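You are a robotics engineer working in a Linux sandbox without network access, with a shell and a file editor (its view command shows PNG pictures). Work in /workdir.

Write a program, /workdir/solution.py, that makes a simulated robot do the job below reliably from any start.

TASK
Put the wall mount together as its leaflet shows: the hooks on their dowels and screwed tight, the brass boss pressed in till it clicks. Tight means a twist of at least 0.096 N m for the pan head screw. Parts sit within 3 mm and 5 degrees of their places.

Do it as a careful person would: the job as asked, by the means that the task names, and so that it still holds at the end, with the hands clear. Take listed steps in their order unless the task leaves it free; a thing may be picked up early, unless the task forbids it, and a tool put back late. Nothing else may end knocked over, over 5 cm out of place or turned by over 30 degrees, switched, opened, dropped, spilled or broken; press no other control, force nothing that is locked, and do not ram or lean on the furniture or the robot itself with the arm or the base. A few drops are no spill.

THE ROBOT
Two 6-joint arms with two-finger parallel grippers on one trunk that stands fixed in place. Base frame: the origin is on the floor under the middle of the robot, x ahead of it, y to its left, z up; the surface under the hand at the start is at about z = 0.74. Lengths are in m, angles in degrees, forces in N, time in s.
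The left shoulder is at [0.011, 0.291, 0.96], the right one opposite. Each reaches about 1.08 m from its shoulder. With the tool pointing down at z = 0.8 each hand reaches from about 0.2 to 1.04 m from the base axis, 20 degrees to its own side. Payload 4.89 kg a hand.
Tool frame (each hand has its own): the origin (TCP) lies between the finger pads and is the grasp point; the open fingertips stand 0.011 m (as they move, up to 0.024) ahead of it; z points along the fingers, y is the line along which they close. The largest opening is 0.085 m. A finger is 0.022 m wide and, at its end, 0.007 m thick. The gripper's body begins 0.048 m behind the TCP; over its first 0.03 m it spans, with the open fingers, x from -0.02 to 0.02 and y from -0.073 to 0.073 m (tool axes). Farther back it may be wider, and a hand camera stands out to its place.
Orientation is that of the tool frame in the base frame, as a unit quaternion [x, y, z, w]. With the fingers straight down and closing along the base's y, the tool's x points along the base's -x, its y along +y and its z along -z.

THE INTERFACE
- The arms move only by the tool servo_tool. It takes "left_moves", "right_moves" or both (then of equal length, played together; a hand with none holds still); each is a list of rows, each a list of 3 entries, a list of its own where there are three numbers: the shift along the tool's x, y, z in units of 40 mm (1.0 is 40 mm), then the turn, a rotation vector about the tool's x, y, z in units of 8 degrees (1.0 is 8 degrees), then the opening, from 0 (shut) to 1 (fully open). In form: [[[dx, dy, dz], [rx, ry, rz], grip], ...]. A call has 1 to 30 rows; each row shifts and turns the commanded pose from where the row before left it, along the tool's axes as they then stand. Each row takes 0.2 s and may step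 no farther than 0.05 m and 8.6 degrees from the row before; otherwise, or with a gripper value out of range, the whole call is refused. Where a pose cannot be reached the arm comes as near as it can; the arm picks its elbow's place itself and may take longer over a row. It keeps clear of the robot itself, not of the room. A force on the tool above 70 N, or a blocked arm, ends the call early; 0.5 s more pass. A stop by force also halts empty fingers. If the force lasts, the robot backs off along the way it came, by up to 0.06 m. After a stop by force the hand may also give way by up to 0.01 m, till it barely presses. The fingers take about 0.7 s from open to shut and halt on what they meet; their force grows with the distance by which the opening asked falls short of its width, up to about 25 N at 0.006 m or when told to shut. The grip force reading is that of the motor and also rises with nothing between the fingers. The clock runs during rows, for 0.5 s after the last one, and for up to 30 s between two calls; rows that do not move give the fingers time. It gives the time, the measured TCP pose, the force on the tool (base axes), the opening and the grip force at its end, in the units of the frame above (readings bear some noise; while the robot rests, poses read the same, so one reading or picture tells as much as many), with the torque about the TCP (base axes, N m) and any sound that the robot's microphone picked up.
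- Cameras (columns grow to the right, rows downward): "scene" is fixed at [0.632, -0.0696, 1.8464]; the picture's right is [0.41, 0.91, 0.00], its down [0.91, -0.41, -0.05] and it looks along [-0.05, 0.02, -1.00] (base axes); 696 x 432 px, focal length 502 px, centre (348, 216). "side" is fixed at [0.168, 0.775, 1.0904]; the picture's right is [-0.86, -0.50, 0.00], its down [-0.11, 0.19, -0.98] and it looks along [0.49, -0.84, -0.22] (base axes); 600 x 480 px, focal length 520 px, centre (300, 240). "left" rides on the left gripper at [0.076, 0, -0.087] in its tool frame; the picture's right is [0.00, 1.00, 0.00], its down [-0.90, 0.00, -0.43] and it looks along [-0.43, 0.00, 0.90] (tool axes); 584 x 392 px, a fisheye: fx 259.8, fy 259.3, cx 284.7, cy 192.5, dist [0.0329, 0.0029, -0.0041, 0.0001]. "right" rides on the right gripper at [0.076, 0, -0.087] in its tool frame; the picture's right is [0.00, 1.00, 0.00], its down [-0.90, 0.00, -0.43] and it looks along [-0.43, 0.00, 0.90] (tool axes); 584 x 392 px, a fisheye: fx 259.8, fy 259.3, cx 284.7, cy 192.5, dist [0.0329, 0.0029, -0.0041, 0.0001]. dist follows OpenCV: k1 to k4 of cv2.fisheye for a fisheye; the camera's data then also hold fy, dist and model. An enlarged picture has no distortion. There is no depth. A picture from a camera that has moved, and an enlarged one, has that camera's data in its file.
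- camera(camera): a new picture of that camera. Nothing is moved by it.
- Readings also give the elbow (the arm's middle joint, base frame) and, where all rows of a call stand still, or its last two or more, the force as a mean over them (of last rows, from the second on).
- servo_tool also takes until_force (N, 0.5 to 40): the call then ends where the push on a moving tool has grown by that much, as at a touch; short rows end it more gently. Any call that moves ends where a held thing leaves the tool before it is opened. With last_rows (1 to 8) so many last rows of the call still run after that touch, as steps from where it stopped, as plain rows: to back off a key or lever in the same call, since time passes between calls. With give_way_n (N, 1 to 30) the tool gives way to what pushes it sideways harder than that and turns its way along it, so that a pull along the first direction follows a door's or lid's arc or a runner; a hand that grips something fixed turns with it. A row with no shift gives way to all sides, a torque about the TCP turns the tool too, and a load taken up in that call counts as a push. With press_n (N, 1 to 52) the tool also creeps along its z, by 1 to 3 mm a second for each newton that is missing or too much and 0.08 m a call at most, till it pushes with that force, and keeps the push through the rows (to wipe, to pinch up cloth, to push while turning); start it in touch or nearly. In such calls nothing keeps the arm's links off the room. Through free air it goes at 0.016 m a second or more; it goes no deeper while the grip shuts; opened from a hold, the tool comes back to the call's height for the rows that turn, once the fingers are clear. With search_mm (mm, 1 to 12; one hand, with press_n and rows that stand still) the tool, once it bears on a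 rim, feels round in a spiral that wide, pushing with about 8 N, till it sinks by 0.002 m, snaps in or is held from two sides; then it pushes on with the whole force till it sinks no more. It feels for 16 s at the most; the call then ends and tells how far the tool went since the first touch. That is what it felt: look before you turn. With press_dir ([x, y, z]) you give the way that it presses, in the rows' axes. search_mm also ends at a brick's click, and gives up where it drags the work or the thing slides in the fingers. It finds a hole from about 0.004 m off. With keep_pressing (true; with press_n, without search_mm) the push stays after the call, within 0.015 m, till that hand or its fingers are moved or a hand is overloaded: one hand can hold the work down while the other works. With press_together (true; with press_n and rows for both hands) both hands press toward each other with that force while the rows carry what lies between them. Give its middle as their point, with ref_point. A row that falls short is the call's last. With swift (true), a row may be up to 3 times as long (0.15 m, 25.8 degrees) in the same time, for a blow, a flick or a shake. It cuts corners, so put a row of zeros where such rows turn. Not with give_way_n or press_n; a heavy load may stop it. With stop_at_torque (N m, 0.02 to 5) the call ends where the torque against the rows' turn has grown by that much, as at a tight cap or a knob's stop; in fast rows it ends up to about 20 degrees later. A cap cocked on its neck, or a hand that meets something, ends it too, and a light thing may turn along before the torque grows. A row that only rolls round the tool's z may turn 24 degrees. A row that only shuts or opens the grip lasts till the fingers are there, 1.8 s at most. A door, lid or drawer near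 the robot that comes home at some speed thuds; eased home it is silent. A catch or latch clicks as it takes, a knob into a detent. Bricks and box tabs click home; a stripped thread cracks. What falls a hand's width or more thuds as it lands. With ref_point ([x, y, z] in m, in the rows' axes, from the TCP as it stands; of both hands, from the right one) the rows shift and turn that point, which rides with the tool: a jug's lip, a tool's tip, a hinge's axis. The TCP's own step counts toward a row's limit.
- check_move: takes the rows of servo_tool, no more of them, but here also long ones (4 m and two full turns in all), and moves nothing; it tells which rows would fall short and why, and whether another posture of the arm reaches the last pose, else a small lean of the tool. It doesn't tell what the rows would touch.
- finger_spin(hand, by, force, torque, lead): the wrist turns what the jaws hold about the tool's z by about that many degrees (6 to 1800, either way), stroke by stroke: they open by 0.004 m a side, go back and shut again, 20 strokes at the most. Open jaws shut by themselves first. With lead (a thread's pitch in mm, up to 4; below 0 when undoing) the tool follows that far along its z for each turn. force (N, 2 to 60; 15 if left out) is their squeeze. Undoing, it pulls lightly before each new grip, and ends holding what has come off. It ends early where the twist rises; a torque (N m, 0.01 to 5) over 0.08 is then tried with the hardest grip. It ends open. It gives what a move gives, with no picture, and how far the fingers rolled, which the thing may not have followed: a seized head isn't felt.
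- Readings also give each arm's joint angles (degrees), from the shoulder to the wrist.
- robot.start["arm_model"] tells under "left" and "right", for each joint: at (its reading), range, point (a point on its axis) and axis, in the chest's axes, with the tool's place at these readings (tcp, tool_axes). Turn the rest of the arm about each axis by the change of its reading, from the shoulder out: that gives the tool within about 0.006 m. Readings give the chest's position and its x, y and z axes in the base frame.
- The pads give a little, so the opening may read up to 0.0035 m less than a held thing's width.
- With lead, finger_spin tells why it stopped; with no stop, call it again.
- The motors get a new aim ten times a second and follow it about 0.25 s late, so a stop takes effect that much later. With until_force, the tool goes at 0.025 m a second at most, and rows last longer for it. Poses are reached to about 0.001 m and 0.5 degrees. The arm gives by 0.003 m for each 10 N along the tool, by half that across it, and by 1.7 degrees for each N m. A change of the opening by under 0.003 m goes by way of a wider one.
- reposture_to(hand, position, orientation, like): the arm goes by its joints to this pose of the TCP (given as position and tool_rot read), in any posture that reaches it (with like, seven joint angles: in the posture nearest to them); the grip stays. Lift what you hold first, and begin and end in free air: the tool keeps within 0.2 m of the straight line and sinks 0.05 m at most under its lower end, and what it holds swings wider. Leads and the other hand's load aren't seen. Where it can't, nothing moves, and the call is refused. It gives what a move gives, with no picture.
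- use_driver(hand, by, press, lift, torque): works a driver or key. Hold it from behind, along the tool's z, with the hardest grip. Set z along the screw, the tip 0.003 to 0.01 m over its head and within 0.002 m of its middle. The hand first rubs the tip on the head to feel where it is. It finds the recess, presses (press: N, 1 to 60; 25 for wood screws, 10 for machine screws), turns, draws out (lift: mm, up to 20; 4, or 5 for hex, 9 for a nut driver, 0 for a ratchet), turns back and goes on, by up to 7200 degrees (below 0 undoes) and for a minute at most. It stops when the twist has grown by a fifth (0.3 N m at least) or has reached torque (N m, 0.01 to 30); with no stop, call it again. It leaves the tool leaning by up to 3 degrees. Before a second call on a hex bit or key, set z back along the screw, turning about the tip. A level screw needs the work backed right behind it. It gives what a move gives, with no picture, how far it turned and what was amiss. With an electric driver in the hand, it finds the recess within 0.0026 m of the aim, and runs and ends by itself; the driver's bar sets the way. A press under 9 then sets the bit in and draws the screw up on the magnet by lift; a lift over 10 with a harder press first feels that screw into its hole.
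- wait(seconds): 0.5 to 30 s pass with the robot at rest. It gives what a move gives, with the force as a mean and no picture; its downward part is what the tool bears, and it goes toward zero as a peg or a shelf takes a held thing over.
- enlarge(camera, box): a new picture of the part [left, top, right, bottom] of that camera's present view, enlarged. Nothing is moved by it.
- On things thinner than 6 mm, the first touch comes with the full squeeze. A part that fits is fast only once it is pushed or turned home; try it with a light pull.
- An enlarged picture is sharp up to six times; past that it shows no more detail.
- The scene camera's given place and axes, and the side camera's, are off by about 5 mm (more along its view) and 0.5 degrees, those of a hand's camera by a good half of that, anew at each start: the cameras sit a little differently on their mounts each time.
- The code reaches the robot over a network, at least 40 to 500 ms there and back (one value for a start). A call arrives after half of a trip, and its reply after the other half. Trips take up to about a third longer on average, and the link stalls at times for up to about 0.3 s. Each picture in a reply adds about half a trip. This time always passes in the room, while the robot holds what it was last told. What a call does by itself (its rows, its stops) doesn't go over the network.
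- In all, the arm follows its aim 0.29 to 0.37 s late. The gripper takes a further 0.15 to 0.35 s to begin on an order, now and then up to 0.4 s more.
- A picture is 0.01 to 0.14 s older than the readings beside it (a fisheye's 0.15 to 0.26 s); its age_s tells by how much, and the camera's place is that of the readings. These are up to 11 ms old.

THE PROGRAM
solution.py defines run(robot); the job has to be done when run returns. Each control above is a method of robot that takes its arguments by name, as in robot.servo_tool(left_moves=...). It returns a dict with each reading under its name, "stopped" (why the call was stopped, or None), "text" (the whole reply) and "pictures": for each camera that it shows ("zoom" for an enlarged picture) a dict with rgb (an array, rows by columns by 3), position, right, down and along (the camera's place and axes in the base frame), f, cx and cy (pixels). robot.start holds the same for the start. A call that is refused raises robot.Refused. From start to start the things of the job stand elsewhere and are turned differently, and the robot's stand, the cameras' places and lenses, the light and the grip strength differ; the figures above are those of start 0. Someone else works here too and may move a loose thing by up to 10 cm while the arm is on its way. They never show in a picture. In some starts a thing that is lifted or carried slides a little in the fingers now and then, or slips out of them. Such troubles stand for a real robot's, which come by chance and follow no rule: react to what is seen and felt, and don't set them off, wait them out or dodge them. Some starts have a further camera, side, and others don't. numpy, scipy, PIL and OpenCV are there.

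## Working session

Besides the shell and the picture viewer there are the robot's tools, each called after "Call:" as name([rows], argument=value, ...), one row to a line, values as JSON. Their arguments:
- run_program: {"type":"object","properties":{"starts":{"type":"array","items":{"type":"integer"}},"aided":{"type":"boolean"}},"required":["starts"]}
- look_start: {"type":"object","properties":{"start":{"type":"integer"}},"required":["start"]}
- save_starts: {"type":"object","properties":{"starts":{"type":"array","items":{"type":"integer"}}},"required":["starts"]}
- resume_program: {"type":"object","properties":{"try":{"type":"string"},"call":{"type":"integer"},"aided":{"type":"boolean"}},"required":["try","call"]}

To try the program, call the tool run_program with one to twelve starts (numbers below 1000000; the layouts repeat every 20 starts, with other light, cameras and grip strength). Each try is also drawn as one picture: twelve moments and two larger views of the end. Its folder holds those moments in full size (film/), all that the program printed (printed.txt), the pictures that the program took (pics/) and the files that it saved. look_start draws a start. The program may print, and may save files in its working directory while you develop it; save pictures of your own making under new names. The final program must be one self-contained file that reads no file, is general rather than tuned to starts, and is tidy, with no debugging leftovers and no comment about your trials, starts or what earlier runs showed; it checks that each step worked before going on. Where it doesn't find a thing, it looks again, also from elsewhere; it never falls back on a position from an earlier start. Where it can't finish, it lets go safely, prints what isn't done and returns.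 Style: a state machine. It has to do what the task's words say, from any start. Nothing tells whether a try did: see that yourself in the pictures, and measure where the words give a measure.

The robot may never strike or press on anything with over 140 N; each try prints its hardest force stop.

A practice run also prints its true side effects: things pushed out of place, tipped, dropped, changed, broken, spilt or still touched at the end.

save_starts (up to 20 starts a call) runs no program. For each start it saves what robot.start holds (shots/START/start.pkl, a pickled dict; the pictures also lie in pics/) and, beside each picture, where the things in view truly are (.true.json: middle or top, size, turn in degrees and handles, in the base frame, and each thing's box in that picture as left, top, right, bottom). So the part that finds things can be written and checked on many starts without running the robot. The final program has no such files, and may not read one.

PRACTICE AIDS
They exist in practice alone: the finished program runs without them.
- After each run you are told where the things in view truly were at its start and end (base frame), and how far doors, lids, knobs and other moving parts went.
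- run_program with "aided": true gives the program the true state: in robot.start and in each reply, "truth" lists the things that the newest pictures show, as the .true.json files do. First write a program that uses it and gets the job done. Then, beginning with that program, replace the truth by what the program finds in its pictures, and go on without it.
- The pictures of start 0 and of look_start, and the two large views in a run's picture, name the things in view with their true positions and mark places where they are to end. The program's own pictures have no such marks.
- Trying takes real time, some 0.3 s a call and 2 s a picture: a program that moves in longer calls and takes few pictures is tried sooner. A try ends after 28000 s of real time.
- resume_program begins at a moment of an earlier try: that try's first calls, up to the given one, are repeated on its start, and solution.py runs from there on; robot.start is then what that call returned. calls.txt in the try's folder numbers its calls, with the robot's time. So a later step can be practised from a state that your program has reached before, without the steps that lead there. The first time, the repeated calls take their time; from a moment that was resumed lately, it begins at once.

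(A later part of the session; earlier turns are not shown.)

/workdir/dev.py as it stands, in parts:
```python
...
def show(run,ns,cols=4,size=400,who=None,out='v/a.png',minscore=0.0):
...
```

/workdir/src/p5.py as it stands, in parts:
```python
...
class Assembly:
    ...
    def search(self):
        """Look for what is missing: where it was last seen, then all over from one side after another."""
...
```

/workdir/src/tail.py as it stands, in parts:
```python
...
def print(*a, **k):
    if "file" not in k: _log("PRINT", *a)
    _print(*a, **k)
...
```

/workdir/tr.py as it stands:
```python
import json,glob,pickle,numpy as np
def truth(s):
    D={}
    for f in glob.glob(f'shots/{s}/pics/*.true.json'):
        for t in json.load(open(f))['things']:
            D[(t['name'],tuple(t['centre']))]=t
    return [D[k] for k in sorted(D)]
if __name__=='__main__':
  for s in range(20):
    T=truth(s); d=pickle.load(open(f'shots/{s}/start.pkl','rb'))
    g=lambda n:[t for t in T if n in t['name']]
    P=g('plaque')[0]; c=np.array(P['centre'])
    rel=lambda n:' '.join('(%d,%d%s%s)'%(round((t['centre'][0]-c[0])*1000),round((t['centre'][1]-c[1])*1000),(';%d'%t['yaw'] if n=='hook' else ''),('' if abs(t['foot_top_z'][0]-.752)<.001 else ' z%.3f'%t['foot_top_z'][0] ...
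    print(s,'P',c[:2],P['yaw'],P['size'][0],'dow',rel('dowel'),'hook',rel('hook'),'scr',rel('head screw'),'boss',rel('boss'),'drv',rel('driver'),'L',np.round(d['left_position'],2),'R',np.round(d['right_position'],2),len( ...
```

```bash
cd /workdir; python3 sm.py 015 | cut -c1-420; grep -h "DROP" runs/015*/log.txt | cut -c18-
```

```text
===== runs/015_start4
   0 right dowel: FIN CAL SUR APP PIC AIM(0.64 d1 r1) INS.. REL CHE
 101 left dowel: APP PIC AIM(0.55 d0 r1) INS. REL CHE
 134 right hook: APP PIC AIM [[DROP hook at [-3.0, -19.0, 31.0]]] [[the hook has left the fingers]] REC SEA APP PIC AIM(0.54 d1 r0) INS. REL CHE
 207 left hook: APP PIC AIM(0.60 d1 r1) INS. REL CHE
 254 left screw: APP PIC AIM [[DROP screw at [-143.0, -52.0, -0.0]]] [[the screw has left the fingers]] REC SEA APP [[the screw is not where it was]] REC SEA APP PIC AIM(0.79 d1 r2) INS. REL CHE
 339 right screw: APP PIC AIM(0.77 d1 r2) INS. REL CHE
 373 screwdriver back: APP PIC AIM [[DROP screwdriver at [65.0, -330.0, 50.0]]] [[the screwdriver has left the fingers]] REC CHE
 398 the boss: APP PIC AIM [[DROP boss at [-59.0, -14.0, 24.0]]] [[the boss has left the fingers]] REC SEA APP PIC AIM [[the right hand did not get through: stopped in row 9 (right hand): the held thing left the tool; the commanded pose is now the measured one]] REC CHE [[the boss is not to be seen in its place]] REC SEA APP PIC SET. SEA APP PIC AIM(0.30 d5 r18+) INS. REL CHE PRE <snap> CHE FIN END 613.1
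===== runs/015_start5
   0 right dowel: FIN CAL SUR APP PIC AIM(0.62 d1 r1) INS.. REL CHE
 122 left dowel: APP PIC AIM(0.51 d1 r1) INS. REL CHE
 159 right hook: APP PIC AIM [[DROP hook at [-49.0, 80.0, 22.0]]](0.54 d21 r0) INS... AIM(0.55 d2 r1) INS. REL CHE
 238 left hook: APP PIC AIM(0.54 d1 r1) INS. REL CHE
 286 left screw: APP PIC AIM [[DROP screw at [-39.0, 68.0, 35.0]]] [[the screw has left the fingers]] REC CHE
 326 right screw: APP PIC AIM(0.71 d1 r1) INS. REL CHE
 364 screwdriver back: APP PIC AIM [[DROP screwdriver at [13.0, -277.0, 50.0]]] [[the screwdriver has left the fingers]] REC SEA [[no grasp takes the screwdriver to its place]] REC SEA [[no grasp takes the screwdriver to its place]] REC SEA [[no grasp takes the screwdriver to its place]] GIV FIN [[put the screwdriver back]] [[press in the boss]] END 593.2
===== runs/015_start7
   0 right dowel: FIN CAL SUR APP PIC AIM(0.59 d0 r1) INS. REL CHE
 110 left dowel: APP PIC AIM(0.60 d0 r1) INS... AIM(0.60 d1 r0) INS. REL CHE
 174 right hook: APP PIC AIM [[DROP hook at [-58.0, 115.0, 21.0]]](0.58 d20 r1) INS... AIM?(0.58 d1 r0) INS. REL CHE
 270 left hook: APP PIC AIM(0.57 d1 r0) INS. REL CHE
 308 left screw: APP PIC AIM [[DROP screw at [-101.0, -340.0, 12.0]]] [[the screw has left the fingers]] REC SEA APP PIC AIM(0.75 d0 r1) INS. REL CHE
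 386 right screw: APP PIC AIM(0.75 d1 r1) INS. REL CHE
 416 screwdriver back: APP PIC AIM [[DROP screwdriver at [65.0, -331.0, 50.0]]] [[the screwdriver has left the fingers]] REC CHE
 447 the boss: APP PIC AIM [[DROP boss at [-3.0, 15.0, 25.0]]] [[the boss has left the fingers]] REC CHE [[the boss is not to be seen in its place]] REC SEA APP PIC AIM?(0.69 d7 r35) INS. REL CHE PRE <snap> CHE FIN END 577.8
===== runs/015_start11
   0 right dowel: FIN CAL SUR APP PIC AIM(0.59 d1 r0) INS... REL CHE
 130 left dowel: APP PIC AIM(0.51 d2 r2) INS. REL CHE
 172 right hook: APP PIC AIM [[DROP hook at [-80.0, 50.0, 24.0]]] [[the hook has left the fingers]] REC SEA APP PIC AIM(0.50 d0 r0) INS. REL CHE
 259 left hook: APP PIC AIM(0.51 d15 r5) INS. REL CHE
 308 left screw: APP PIC AIM [[DROP screw at [-42.0, -257.0, 11.0]]] [[the screw has left the fingers]] REC SEA APP PIC AIM(0.76 d1 r0) INS. REL CHE
 384 right screw: APP PIC AIM(0.73 d1 r1) INS. REL CHE
 422 screwdriver back: APP PIC AIM [[DROP screwdriver at [-65.0, -17.0, 45.0]]] <thud, thud> [[the screwdriver has left the fingers]] REC SEA [[no grasp takes the screwdriver to its place]] REC SEA APP PIC SET. SEA APP PIC AIM(0.66 d1 r1) INS. REL CHE
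 582 the boss: APP PIC [[the boss has left the fingers]] REC SEA APP PIC AIM [[DROP boss at [-103.0, -67.0, 19.0]]] [[the boss has left the fingers]] REC [[the right hand did not get through: None]] REC SEA APP PIC AIM?(0.71 d1 r2) INS. REL CHE PRE <snap> CHE FIN END 731.5
===== runs/015_start14
   0 right dowel: FIN CAL SUR APP PIC AIM(0.63 d1 r1) INS. REL CHE
  98 left dowel: APP PIC AIM(0.51 d1 r2) INS.. REL CHE
 132 right hook: APP PIC AIM [[DROP hook at [-126.0, 187.0, 15.0]]] [[the hook has left the fingers]] REC SEA APP PIC AIM(0.63 d1 r0) INS. REL CHE
 208 left hook: APP PIC AIM(0.56 d6 r1) INS. REL CHE
 247 left screw: APP PIC AIM [[DROP screw at [-38.0, 73.0, 34.0]]] [[the screw has left the fingers]] REC CHE [[the screw is not to be seen in its place]] REC SEA APP PIC AIM(0.74 d1 r2) INS. REL CHE
 530 right screw: APP [[the screw is not where it was]] REC SEA [[the right hand did not get through: None]] REC SEA [[the right hand did not get through: None]] REC SEA [[the right hand did not get through: None]] REC SEA [[the right hand did not get through: None]] REC SEA [[the right hand did not get through: None]] REC SEA [[the right hand did not get through: None]] REC SEA [[the right hand did not get through: 
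 DROP hook at [-80.0, 50.0, 24.0]
 DROP screw at [-42.0, -257.0, 11.0]
 DROP screwdriver at [-65.0, -17.0, 45.0]
 DROP boss at [-103.0, -67.0, 19.0]
 DROP hook at [-126.0, 187.0, 15.0]
 DROP screw at [-38.0, 73.0, 34.0]
 DROP hook at [-3.0, -19.0, 31.0]
 DROP screw at [-143.0, -52.0, -0.0]
 DROP screwdriver at [65.0, -330.0, 50.0]
 DROP boss at [-59.0, -14.0, 24.0]
 DROP hook at [-49.0, 80.0, 22.0]
 DROP screw at [-39.0, 68.0, 35.0]
 DROP screwdriver at [13.0, -277.0, 50.0]
 DROP hook at [-58.0, 115.0, 21.0]
 DROP screw at [-101.0, -340.0, 12.0]
 DROP screwdriver at [65.0, -331.0, 50.0]
 DROP boss at [-3.0, 15.0, 25.0]
```

```bash
cd /workdir; grep -n -m1 "did not get through" -B12 -A14 runs/015_start14/log.txt | cut -c1-230; echo; grep -n -m1 "did not get through" -B8 runs/015_start11/log.txt | cut -c1-230; grep -m1 -A1 "^.*cal right" runs/015_start14/log.txt | cut -c1-200; grep "parts \[" runs/015_start14/log.txt | sed -n 3p | cut -c1-420
```

```text
775- 553.5     #253 servo_ l n9  at [-343.2   89.5  215.3] F[-0.7 -0.1  0. ] T[ 0.01  0.   -0.04] w85.0 
776- 553.5         err [-1.06  0.32 -0.32] [ 0.49 -0.29 -0.35]
777- 553.5     pic 111 left f596
778- 553.5       fit refit SCREW [111] 0.32 seen 1.00 at [-242.84  112.18  -28.6 ] d [0.34 0.44 0.  ] dr [-0.   -0.   -0.92]
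779- 553.5       fit refit SCREW [111] 0.21 seen 1.00 at [-231.03  233.54  -28.6 ] d [0.2  1.75 0.  ] dr [-0.    0.    2.21]
780- 559.0     #255 servo_ l n10  at [-143.4  430.3  311.3] F[ 0.4 -0.9 -0.1] T[-0.02  0.02  0.03] w85.0 
781- 559.0         err [-0.6  0.4  2.3] [ 0.23 -0.23 -0.34]
782- 562.8     #256 servo_ r n18  at [-333.2  110.8  228.4] F[0.8 0.  0.4] T[-0.03  0.01 -0.02] w84.7 {'right hand out of reach, approached as far as the arm can': 'row 15 (row 15: the arm would meet the other arm; short by 0.044 
783- 562.8         err [  28.56 -102.27   12.78] [0.2  2.85 6.79]
784- 562.8 parts [('screwdriver', [66.0, -330.0, 66.0], 0), ('boss', [-118.0, -153.0, -9.0], 0), ('dowel', [6.0, -72.0, 0.0], 1), ('dowel', [5.0, 72.0, -0.0], 1), ('hook', [-11.0, -72.0, 37.0], 0), ('hook', [-10.0, 72.0, 37.0], 1)
785- 562.8 truth [('dowel', [4.0, 72.0, 0.0], -117.0, 0), ('hook', [-11.0, 72.0, 36.0], -91.0, 0), ('dowel', [4.0, -72.0, 0.0], 107.0, 0), ('hook', [-11.0, -72.0, 36.0], -90.0, 0), ('screw', [-36.0, 55.0, 10.0], 37.0, 116), ('scre
786- 562.8 cpu 6.0
787: 562.8 PRINT Setback while about to put in the right screw: the right hand did not get through: None
788- 562.8 == RECOVER put in the right screw
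789- 562.8 truth [('dowel', [4.0, 72.0, 0.0], -117.0, 0), ('hook', [-11.0, 72.0, 36.0], -91.0, 0), ('dowel', [4.0, -72.0, 0.0], 107.0, 0), ('hook', [-11.0, -72.0, 36.0], -90.0, 0), ('screw', [-36.0, 55.0, 10.0], 37.0, 116), ('scre
790- 562.8 == NEXT_STEP put in the right screw
791- 562.8 == SEARCH put in the right screw
792- 567.3     #257 servo_ r n16  at [-140.5 -529.8  306.3] F[-1.4  0.9  0.1] T[ 0.03 -0.01  0.01] w84.7 
793- 567.3         err [ 2.3  0.3 -2.7] [0.34 0.11 0.11]
794- 570.0     #258 servo_ l n8  at [-317.6  158.6  234.6] F[-0.1  0.2 -0.3] T[0.02 0.02 0.  ] w85.0 
795- 570.0         err [-1.13  1.9  -1.63] [ 0.14 -0.21 -0.22]
796- 570.0     pic 112 left f558
797- 570.0       fit refit SCREW [112] 0.48 seen 1.00 at [-385.6    74.62  -31.  ] d [-0.41  0.83  0.  ] dr [0. 0. 0.]
798- 570.0       fit refit SCREW [112] 0.31 seen 1.00 at [-247.41  184.99  -28.6 ] d [ 1.78 -0.85  0.  ] dr [-0.   -0.    3.49]
799- 570.0       fit refit SCREW [112] 0.23 seen 1.00 at [-237.96   81.71  -28.6 ] d [-0.77 -0.13  0.  ] dr [ 0.  -0.  -4.3]
800- 570.0       fit refit SCREW [112] 0.25 seen 1.00 at [-237.86   88.3   -28.6 ] d [1.33 0.56 0.  ] dr [-0.   -0.   -4.19]
801- 570.0       fit refit SCREW [112] 0.20 seen 1.00 at [-256.5    47.62  -28.6 ] d [ 0.63 -0.18  0.  ] dr [ 0.   -0.    1.93]

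820- 644.5 truth [('dowel', [6.0, 72.0, 1.0], 169.0, 0), ('hook', [-9.0, 71.0, 37.0], -90.0, 0), ('dowel', [4.0, -73.0, 1.0], -102.0, 0), ('hook', [-12.0, -72.0, 37.0], -91.0, 0), ('screw', [-40.0, -72.0, 14.0], -81.0, 0), ('screw
821- 644.5 PRINT Setback while about to press in the boss: the boss has left the fingers
822- 644.5 == RECOVER press in the boss
823- 646.2     #302 servo_ r n1  at [-103.9  -74.6   47. ] F[ 0.2 -0.5  0. ] T[-0.01 -0.02 -0.03] w47.4 
824- 646.2         err [ 20.94 122.19  11.59] [ 10.02  21.21 -58.08]
825- 648.0     #303 servo_ r n4  at [-99.7 -80.2  65.6] F[ 0.1 -0.2  0. ] T[-0.01 -0.01  0.01] w47.4 
826- 648.0         err [ 25.14 116.59  10.19] [ 10.02  21.21 -58.08]
827- 648.0 truth [('dowel', [6.0, 72.0, 1.0], 169.0, 0), ('hook', [-9.0, 71.0, 37.0], -90.0, 0), ('dowel', [4.0, -73.0, 1.0], -102.0, 0), ('hook', [-12.0, -72.0, 37.0], -91.0, 0), ('screw', [-40.0, -72.0, 14.0], -81.0, 0), ('screw
828: 648.0 PRINT Setback while about to press in the boss: the right hand did not get through: None
  15.1 cal right [-2.06 -0.3   3.7 ] [ 0.19 -0.08  0.17] [564.12  49.29 770.9 ] -0.14590453878588475
  19.8     #10 servo_ r n13  at [-143.8 -528.6  308.5] F[ 0.3 -0.4 -0.6] T[ 0.01 -0.01  0.  ] w85.0 
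 492.1 parts [('screwdriver', [66.0, -330.0, 66.0], 0), ('screw', [-54.0, -221.0, -5.0], 0), ('boss', [-118.0, -153.0, -9.0], 0), ('dowel', [6.0, -72.0, 0.0], 1), ('dowel', [5.0, 72.0, -0.0], 1), ('hook', [-11.0, -72.0, 37.0], 0), ('hook', [-10.0, 72.0, 37.0], 1), ('screw', [-316.0, 157.0, -17.0], 0)]
```

```bash
cd /workdir; awk '/== APPROACH press/{s=1} s' runs/015_start11/log.txt | grep -v "err \|truth\|pic " | cut -c1-250 | sed -n 1,40p | grep -v "fit refit \(DRIVER\|SCREW\|HOOK\)"; echo ----; grep -n "held thing left" -B12 runs/015_start4/log.txt | grep -v "err \|truth\|pic " | cut -c1-230 | head -12
```

```text
 581.6 == APPROACH press in the boss
 594.4     #279 servo_ r n9  at [-134.6 -270.6   55.3] F[ 0.1  1.2 -0.5] T[-0.01  0.    0.02] w46.8 
 594.4       fit refit BOSS [87] 0.75 seen 1.00 at [-134.09 -271.13  -18.51] d [0.97 0.1  0.  ] dr [0. 0. 0.]
 594.4       fit refit BOSS [88] 0.86 seen 1.00 at [-134.28 -270.98  -18.51] d [0.78 0.26 0.  ] dr [0. 0. 0.]
 594.4 grasp right cost 22 lean 0 spin 60 short 2 [-134.28 -270.98   -8.71]
 594.4 == PICK press in the boss
 597.4     #282 servo_ r n3  at [-133.3 -271.    31.3] F[ 0.7 -0.1 -0.1] T[0.   0.01 0.02] w46.8 
 599.5     #283 servo_ r n6 {'until_force': 5} at [-132.7 -271.1   10. ] F[0.9 0.4 0.2] T[ 0.01  0.   -0.03] w46.8 
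 601.7     #284 servo_ r n1  at [-132.7 -271.    10.1] F[ 0.3 -0.9  0. ] T[-0.03  0.   -0.01] w0.0 
 601.7 PRINT Setback while about to press in the boss: the boss has left the fingers
 601.7 == RECOVER press in the boss
 603.5     #285 servo_ r n1  at [-132.7 -271.    10.1] F[ 0.7  0.  -0.1] T[ 0.   -0.03  0.01] w47.2 
 605.2     #286 servo_ r n4  at [-132.8 -271.1   31.1] F[-0.1  0.1  0.2] T[-0.01  0.    0.05] w47.8 
 605.2 == NEXT_STEP press in the boss
 605.2 == SEARCH press in the boss
 607.5     #287 servo_ r n6  at [-134.5 -268.7  235.3] F[-0.2  0.2 -1.4] T[ 0.   -0.04  0.02] w85.1 
 607.5       fit refit BOSS [89] 0.72 seen 1.00 at [-116.43 -189.92  -15.55] d [-0.46  0.47  0.  ] dr [-0.   -0.    1.25]
 607.5       fit refit BOSS [89] 0.40 seen 1.00 at [-130.4  -188.78  -15.55] d [3.18 1.61 0.  ] dr [ -0.    -0.   -14.07]
 607.5       fit refit BOSS [89] 0.28 seen 1.00 at [-121.38 -207.1   -15.55] d [0.92 1.44 0.  ] dr [ 0.    0.   -0.08]
 607.5       fit refit BOSS [90] 0.48 seen 1.00 at [-117.18 -190.06  -15.55] d [-0.74 -0.14  0.  ] dr [-0.    0.    2.09]
 607.5 parts [('dowel', [5.0, -72.0, 0.0], 1), ('dowel', [5.0, 71.0, 1.0], 1), ('hook', [-11.0, -73.0, 36.0], 0), ('hook', [-10.0, 71.0, 37.0], 0), ('screw', [-38.0, 71.0, 13.0], 1), ('screw', [-39.0, -72.0, 13.0], 0), ('screwdriver', [67.0, -328.0, 
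 607.5 cpu 4.1
 607.5 == NEXT_STEP press in the boss
 607.5 cpu 5.9
 607.5 == APPROACH press in the boss
 621.0     #290 servo_ r n7  at [-125.  -196.3   57. ] F[ 0.1 -0.2  0.1] T[-0.02  0.02 -0.01] w47.0 
 621.0       fit refit BOSS [91] 0.50 seen 1.00 at [-117.17 -189.01  -15.55] d [0.01 1.05 0.  ] dr [0.  0.  3.5]
 621.0       fit refit BOSS [92] 0.28 seen 1.00 at [-117.17 -190.3   -15.55] d [ 0.   -0.24  0.  ] dr [ 0.    0.   -3.05]
 621.0 grasp right cost 71 lean 28 spin 120 short 4 [-121.46 -193.93   -7.52]
 621.0 == PICK press in the boss
 623.7     #293 servo_ r n2  at [-124.6 -196.4   38.7] F[-0.7  0.3 -0.1] T[-0.01 -0.01  0.  ] w47.0 
 626.1     #294 servo_ r n7 {'until_force': 5} at [-124.2 -196.4   12.3] F[ 0.  -0.4 -0.4] T[0.02 0.   0.01] w47.0 
 628.4     #295 servo_ r n1  at [-124.2 -196.4   12.4] F[-0.3  0.7  0. ] T[0.02 0.   0.  ] w35.6 
 630.3     #296 servo_ r n5  at [-124.4 -196.7   34.6] F[-0.3 -0.7 -1.5] T[ 0.02 -0.04  0.  ] w35.6 
 630.3 == AIM press in the boss
 636.3     #297 servo_ l n18  at [-343.8  581.   311.3] F[ 1.  -0.4 -0.6] T[ 0.01 -0.01 -0.01] w85.2 
 639.0     #298 servo_ r n12  at [-104.7  -73.2   48.1] F[-0.6  0.3  0. ] T[-0.03 -0.02 -0.02] w0.1 {'stopped': 'stopped in row 10 (right hand): the held thing left the tool; the commanded pose is now the measured one'}
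 639.0 PRINT dev: DROP boss at [-103.0, -67.0, 19.0]
 641.0     #299 servo_ r n1  at [-103.8  -74.6   47. ] F[-0.3  0.6 -1.2] T[-0.03 -0.01  0.02] w48.4 
 642.8     #300 wait r n0 {'seconds': 1} at [-103.9  -74.6   47. ] F[0.3 0.3 0.4] T[-0.03  0.   -0.02] w48.4 
----
726- 457.9     #261 servo_ r n2  at [-58.3 -14.2  50.2] F[-0.6 -0.4 -0.3] T[ 0.02  0.01 -0.01] w47.1 
728- 459.1     #262 servo_ r n2  at [-58.8 -15.   50.2] F[ 0.7 -0.5  0.4] T[-0.01  0.01  0.03] w47.1 
730- 461.0     #263 servo_ r n6 {'until_force': 5} at [-58.8 -14.8  29.6] F[ 0.5 -0.3  0.2] T[0.   0.   0.02] w47.1 
732- 463.0     #264 servo_ r n1  at [-58.7 -14.8  29.7] F[-0.5 -0.1  0.4] T[-0.02  0.   -0.01] w35.9 
734- 464.6     #265 servo_ r n4  at [-58.8 -15.2  45. ] F[ 0.   0.3 -1.1] T[-0.02 -0.01  0.01] w35.9 
736- 464.6 == AIM press in the boss
737: 468.3     #266 servo_ r n9  at [ -6.9 -15.7  48.9] F[ 0.1 -0.3  0.5] T[0.   0.01 0.02] w0.1 {'stopped': 'stopped in row 9 (right hand): the held thing left the tool; the commanded pose is now the measured one'}
740: 468.3 PRINT Setback while about to press in the boss: the right hand did not get through: stopped in row 9 (right hand): the held thing left the tool; the commanded pose is now the measured one
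```

```bash
cd /workdir; awk '/DROP screwdriver/{s=1} s' runs/015_start5/log.txt | grep "pic \|fit \|parts\|cpu" | cut -c1-150 | head -24; awk '/DROP screwdriver/{s=1} s' runs/015_start5/log.txt | grep -m1 -o "truth.*" | grep -o "('screwdriver[^)]*)"; echo ---; awk '/DROP screw /{s=1} s' runs/015_start14/log.txt | grep "pic \|fit \|parts\|cpu" | cut -c1-130 | grep -v "0\.[12][0-9] seen" | head -40
```

```text
 399.1     pic 59 right f563
 408.6     pic 60 right f597
 408.6       fit refit BOSS [60] 0.75 seen 0.49 at [-149.7  -362.94  -18.95] d [0.6  0.26 0.  ] dr [0. 0. 0.]
 408.6       fit refit DRIVER [60] 0.21 seen 1.00 at [-66.88  -5.27  13.55] d [3.57 2.69 0.  ] dr [ 0.    0.   -1.57]
 419.8     pic 61 right f600
 419.8       fit refit BOSS [61] 0.75 seen 0.19 at [-150.79 -362.63  -18.95] d [-0.5   0.56  0.  ] dr [0. 0. 0.]
 419.8       fit find_leaning DRIVER [59, 60, 61] 0.08 seen 0.96 at [  -2.13 -266.45  -23.36] d [ 1.46  0.78 -4.48] dr [ 0.39 -0.28 -0.71]
 419.8       fit find_leaning DRIVER [59, 60, 61] 0.07 seen 0.97 at [  -7.63 -264.44  -22.98] d [-5.49  2.01  0.38] dr [1.07 2.03 0.02]
 419.8       fit find_leaning DRIVER [59, 60, 61] 0.04 seen 1.00 at [  44.11 -295.    -17.82] d [-0.22 -0.46  1.03] dr [ 0.29  0.47 -1.2 ]
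 419.8       fit find_leaning DRIVER [59, 60, 61] 0.06 seen 1.00 at [  41.1  -298.11  -16.54] d [-3.01 -3.11  1.28] dr [-0.65  0.92  0.25]
 419.8       fit find_leaning DRIVER [59, 60, 61] 0.07 seen 1.00 at [   3.65 -198.84  -21.36] d [ 1.24 -3.61 -2.47] dr [-2.34 -0.76  0.38]
 419.8       fit find_leaning DRIVER [59, 60, 61] 0.07 seen 1.00 at [   3.82 -199.88  -26.29] d [ 0.17 -1.04 -4.93] dr [-1.82  0.3   2.9 ]
 419.8       fit find_leaning DRIVER [59, 60, 61] 0.06 seen 0.97 at [   9.6  -270.3   -20.07] d [ 1.49  4.01 -1.27] dr [ 1.11 -0.73  0.35]
 419.8       fit find_leaning DRIVER [59, 60, 61] 0.05 seen 0.99 at [  17.39 -261.03  -19.46] d [7.78 9.27 0.61] dr [ 2.93 -2.24 -1.29]
 419.8       fit find_leaning DRIVER [59, 60, 61] 0.10 seen 0.95 at [   7.56 -170.25  -18.08] d [-0.18  0.7   0.66] dr [ 0.84  0.6  -0.4 ]
 419.8       fit find_leaning DRIVER [59, 60, 61] 0.11 seen 0.95 at [   7.26 -170.45  -16.94] d [-0.3  -0.2   1.14] dr [ 0.39  0.48 -0.53]
 419.8       fit find_leaning DRIVER [59, 60, 61] 0.04 seen 0.93 at [  -5.91 -261.61   75.06] d [ 1.9   0.21 -1.69] dr [-1.27  2.29 -0.53]
 419.8       fit find_leaning DRIVER [59, 60, 61] 0.04 seen 0.92 at [  -7.66 -257.89   81.58] d [-1.75  3.72  6.53] dr [-4.31 -2.58  0.13]
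 419.8       fit find_leaning DRIVER [59, 60, 61] 0.08 seen 0.99 at [  16.57 -264.47  -18.66] d [0.44 1.24 0.11] dr [ 2.   -1.65 -3.86]
 419.8       fit find_leaning DRIVER [59, 60, 61] 0.08 seen 1.00 at [  19.99 -259.28  -19.88] d [ 3.42  5.19 -1.22] dr [ 2.06 -0.09  3.91]
 419.8       fit find_leaning DRIVER [59, 60, 61] 0.04 seen 1.00 at [  36.14 -303.98   -9.79] d [-1.96  4.17  9.01] dr [ 0.5  -0.84 -1.14]
 419.8       fit find_leaning DRIVER [59, 60, 61] 0.05 seen 1.00 at [  36.33 -309.66   -7.11] d [ 0.19 -5.68  2.68] dr [-1.82 -0.85 -1.66]
 419.8       fit find_leaning DRIVER [59, 60, 61] 0.05 seen 0.97 at [  60.2  -386.14  -17.14] d [ 1.28 -1.12  0.21] dr [-0.86 -0.03  0.14]
 419.8       fit find_leaning DRIVER [59, 60, 61] 0.04 seen 0.94 at [  63.42 -384.05  -24.99] d [ 3.23  2.09 -7.85] dr [1.84 2.29 2.5 ]
('screwdriver', [69.0, -77.0, 14.0], 131.0, 90)
---
 277.6     pic 51 right f1511
 277.6     pic 52 left f884
 286.3     pic 53 left f562
 286.3     pic 54 left f1333
 286.3       fit refit SCREW [54] 0.42 seen 0.79 at [-35.29  69.54   2.1 ] d [-2.41  0.64  0.  ] dr [-0.   -0.    9.43]
 296.8     pic 55 right f594
 296.8       fit refit SCREW [55] 0.35 seen 0.84 at [-35.27  67.22   2.1 ] d [ 1.67 -0.55  0.  ] dr [-0.   -0.   -6.37]
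 296.8     pic 56 right f1388
 296.8       fit refit SCREW [56] 0.34 seen 0.83 at [-36.11  67.48   2.1 ] d [-0.84  0.26  0.  ] dr [0.   0.   3.05]
 307.1     pic 57 left f601
 307.1       fit refit SCREW [57] 0.35 seen 0.80 at [ -52.44 -221.95  -19.  ] d [ 1.73 -0.51  0.  ] dr [0. 0. 0.]
 307.1       fit refit BOSS [57] 0.69 seen 0.14 at [-117.41 -151.78  -19.  ] d [1.03 0.82 0.  ] dr [0. 0. 0.]
 307.1     pic 58 left f1399
 307.1     pic 59 left f1254
 307.1     pic 60 left f1235
 307.1       fit find_leaning SCREW [53, 55, 57] 0.31 seen 0.84 at [-37.28  67.84  10.73] d [ 1.02  0.12 -2.94] dr [-3.34  1.76 -3
 307.1       fit find_leaning SCREW [53, 55, 57] 0.32 seen 0.82 at [-36.92  68.12  10.11] d [ 0.36  0.28 -0.62] dr [-1.46 -1.12 -1
 307.1       fit find_leaning SCREW [53, 55, 57] 0.33 seen 0.80 at [-37.08  68.11   9.35] d [0.91 1.14 2.9 ] dr [ 2.04  0.6  -4.36
 307.1       fit find_leaning SCREW [53, 55, 57] 0.32 seen 0.82 at [-37.04  68.06  10.19] d [ 0.27 -0.09 -2.74] dr [-1.8  -2.51 -0
 307.1       fit find_leaning SCREW [53, 55, 57] 0.32 seen 0.82 at [-36.9   68.16   9.97] d [ 0.14  0.1  -0.22] dr [-0.47 -0.88 -0
 307.1       fit find_leaning SCREW [53, 55, 57] 0.06 seen 1.00 at [-18.75   9.85  14.61] d [-7.11  5.24 14.01] dr [-3.98  1.54 -1
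 307.1       fit find_leaning SCREW [53, 55, 57] 0.06 seen 1.00 at [-19.5    9.46  14.7 ] d [-0.75 -0.38  0.09] dr [-0.83  1.5  -0
 344.0     pic 61 right f560
 344.0       fit refit DRIVER [61] 0.45 seen 0.05 at [  66.12 -330.07  -19.  ] d [-0.05  0.1   0.  ] dr [-0.04 -0.01 -0.  ]
 344.0       fit refit SCREW [61] 0.55 seen 1.00 at [ -53.87 -222.1   -19.  ] d [ 0.3  -0.65  0.  ] dr [0. 0. 0.]
 349.1     pic 62 right f595
 349.1       fit refit DRIVER [62] 0.68 seen 0.45 at [  65.97 -331.49  -18.99] d [-0.2  -1.32  0.01] dr [-0.99  0.14 -0.  ]
 349.1       fit refit SCREW [62] 0.59 seen 1.00 at [ -53.83 -222.73  -19.  ] d [ 0.35 -1.29  0.  ] dr [0. 0. 0.]
 349.1       fit refit BOSS [62] 0.65 seen 1.00 at [-117.48 -153.94  -19.  ] d [ 0.96 -1.34  0.  ] dr [0. 0. 0.]
 349.1       fit refit SCREW [62] 0.30 seen 0.63 at [ -97.46 -261.36  -16.6 ] d [-1.25 -0.33  0.  ] dr [-0.    0.    4.63]
 356.0     pic 63 right f597
 356.0       fit refit DRIVER [63] 0.65 seen 0.42 at [  65.37 -330.4   -18.99] d [-0.8  -0.23  0.  ] dr [-0.3   0.55  0.  ]
 356.0       fit refit SCREW [63] 0.61 seen 1.00 at [ -53.86 -221.52  -19.  ] d [ 0.31 -0.07  0.  ] dr [0. 0. 0.]
 356.0       fit find_leaning SCREW [61, 62, 63] 0.09 seen 0.62 at [ -67.49 -301.39  -19.2 ] d [ 1.1   1.23 -2.36] dr [10.15 -2.92
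 356.0       fit find_leaning SCREW [61, 62, 63] 0.09 seen 0.38 at [ -70.1  -309.78  -10.93] d [-0.3  -0.14  1.19] dr [  0.43 -10.
 356.0       fit find_leaning SCREW [61, 62, 63] 0.07 seen 0.38 at [ -70.44 -308.71   -9.82] d [-0.35  1.07  1.11] dr [-0.74 -2.76
 388.5     pic 64 left f589
 388.5       fit refit SCREW [64] 0.34 seen 1.00 at [-104.75  462.33  -28.6 ] d [-1.22 -1.39  0.  ] dr [-0.   -0.    4.17]
 388.5       fit refit SCREW [64] 0.30 seen 1.00 at [-80.68 462.48 -28.6 ] d [ 0.95 -1.24  0.  ] dr [-0.    0.   -4.13]
 388.5       fit refit SCREW [64] 0.30 seen 1.00 at [ 21.87 462.68 -28.6 ] d [-0.5  -1.04  0.  ] dr [0.   0.   0.18]
```

```bash
cd /workdir; for s in 4 7 11; do echo start $s; awk '/== APPROACH press/{s=1} s' runs/015_start$s/log.txt | python3 -c "
import sys,re
last=None
for l in sys.stdin:
    m=re.search(r\"truth.*(\('boss[^)]*\))\",l)
    if m and m[1]!=last: print(l[:7],m[1]); last=m[1]
    elif re.search(r'grasp \w+ cost|fit_held|PRINT|== (PICK|SET)',l): print(l[:150].rstrip())
    elif re.search(r'servo_ r n1  at.* w3[0-9]',l): print(l[:120].rstrip())
"; done; python3 -c "
from dev import *
show('015_start11',[88,90,91,92],cols=4,size=380,who=['refit'],minscore=0.25)"
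```

```text
start 4
 408.3 grasp right cost 19 lean 0 spin 300 short 2 [-104.13   31.17   -9.16]
 408.3 == PICK press in the boss
 414.6     #240 servo_ r n1  at [-103.7   30.6   12.6] F[ 0.7 -0.5 -0.4] T[0.01 0.   0.02] w35.7
 420.3 PRINT dev: DROP boss at [-59.0, -14.0, 24.0]
 425.4  ('boss', [-58.0, -14.0, 11.0], 56.0, 0)
 425.4 PRINT Setback while about to press in the boss: the boss has left the fingers
 454.4 grasp right cost 19 lean 0 spin 300 short 2 [-58.51 -14.33   9.54]
 454.4 == PICK press in the boss
 463.0     #264 servo_ r n1  at [-58.7 -14.8  29.7] F[-0.5 -0.1  0.4] T[-0.02  0.   -0.01] w35.9
 468.3  ('boss', [-31.0, -18.0, 12.0], 19.0, 34)
 468.3 PRINT Setback while about to press in the boss: the right hand did not get through: stopped in row 9 (right hand): the held thing left the tool
 471.8  ('boss', [-44.0, -28.0, 12.0], 27.0, 34)
 471.8 PRINT Setback while about to press in the boss: the boss is not to be seen in its place
 517.0 grasp right cost 79 lean 32 spin 0 short 0 [-43.74 -27.09  10.73]
 517.0 == PICK press in the boss
 523.7     #280 servo_ r n1  at [-48.6 -28.9  29.6] F[ 0.   0.  -0.6] T[-0.01  0.   -0.02] w36.2
 525.6 == SET_DOWN press in the boss
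 538.2  ('boss', [-139.0, -42.0, -7.0], 25.0, 34)
 553.0 grasp right cost 18 lean 0 spin 300 short 2 [-139.82  -42.     -9.16]
 553.0 == PICK press in the boss
 560.3     #295 servo_ r n1  at [-139.5  -42.1   12. ] F[ 0.5 -0.1  0.3] T[ 0.    0.   -0.01] w33.3
 570.8       fit fit_held BOSS [94, 95] 0.30 seen 0.71 at [ -0.82 -19.6   15.2 ] d [ 2.49 -4.34 -1.84] dr [-16.    -8.71  -0.41]
 570.8       fit fit_held BOSS [94, 95] 0.26 seen 0.72 at [  1.37 -24.36  27.04] d [-2.06  2.54 -4.88] dr [20.84 12.22  0.34]
 570.8       fit fit_held BOSS [94, 95] 0.20 seen 0.74 at [-8.9  -5.82 32.56] d [ 1.3  -2.05  0.59] dr [8.56 4.54 2.02]
 570.8  ('boss', [-2.0, -15.0, 29.0], -35.0, 34)
 588.4  ('boss', [-11.0, 1.0, 11.0], -36.0, 29)
 605.4  ('boss', [-12.0, 0.0, 3.0], -36.0, 0)
start 7
 458.4 grasp right cost 25 lean 0 spin 30 short 2 [  86.53 -239.45   -8.68]
 458.4 == PICK press in the boss
 468.0     #238 servo_ r n1  at [  86.7 -240.4   11.5] F[-0.6 -0.3  0.1] T[ 0.01  0.01 -0.01] w35.9
 474.2 PRINT dev: DROP boss at [-3.0, 15.0, 25.0]
 480.0  ('boss', [1.0, 16.0, 11.0], 66.0, 0)
 480.0 PRINT Setback while about to press in the boss: the boss has left the fingers
 484.0 PRINT Setback while about to press in the boss: the boss is not to be seen in its place
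 505.1 grasp right cost 75 lean 28 spin 90 short 4 [ 1.87 16.7  11.21]
 505.1 == PICK press in the boss
 518.6     #261 servo_ r n1  at [-1.7 13.5 32.1] F[-0.4  0.4  0.6] T[ 0.   -0.02  0.01] w35.0
 534.2       fit fit_held BOSS [77, 78] 0.69 seen 0.83 at [-13.29  -5.31  17.66] d [-0.62  7.07  1.51] dr [34.99 -0.74  1.45]
 534.2  ('boss', [-13.0, -12.0, 26.0], -56.0, 35)
 549.8  ('boss', [-12.0, -3.0, 4.0], -63.0, 0)
 569.9  ('boss', [-12.0, -3.0, 3.0], -63.0, 0)
start 11
 594.4 grasp right cost 22 lean 0 spin 60 short 2 [-134.28 -270.98   -8.71]
 594.4 == PICK press in the boss
 601.7 PRINT Setback while about to press in the boss: the boss has left the fingers
 605.2  ('boss', [-122.0, -194.0, -8.0], 131.0, 0)
 621.0 grasp right cost 71 lean 28 spin 120 short 4 [-121.46 -193.93   -7.52]
 621.0 == PICK press in the boss
 628.4     #295 servo_ r n1  at [-124.2 -196.4   12.4] F[-0.3  0.7  0. ] T[0.02 0.   0.  ] w35.6
 639.0 PRINT dev: DROP boss at [-103.0, -67.0, 19.0]
 644.5  ('boss', [-138.0, -126.0, -7.0], 102.0, 34)
 644.5 PRINT Setback while about to press in the boss: the boss has left the fingers
 648.0 PRINT Setback while about to press in the boss: the right hand did not get through: None
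 666.0 grasp right cost 71 lean 27 spin 120 short 4 [-136.48 -126.08   -7.52]
 666.0 == PICK press in the boss
 674.6     #314 servo_ r n1  at [-138.2 -122.1   14.2] F[ 0.6  0.1 -0.8] T[0.01 0.   0.  ] w35.0
 684.9       fit fit_held BOSS [97, 98] 0.71 seen 0.82 at [-39.25 -14.96  18.03] d [ 0.22  1.   -0.15] dr [ 1.36 -0.38  0.9 ]
 684.9  ('boss', [-40.0, -15.0, 29.0], 95.0, 1)
 701.9  ('boss', [-12.0, 0.0, 4.0], 94.0, 0)
 724.4  ('boss', [-12.0, 0.0, 3.0], 94.0, 0)
```

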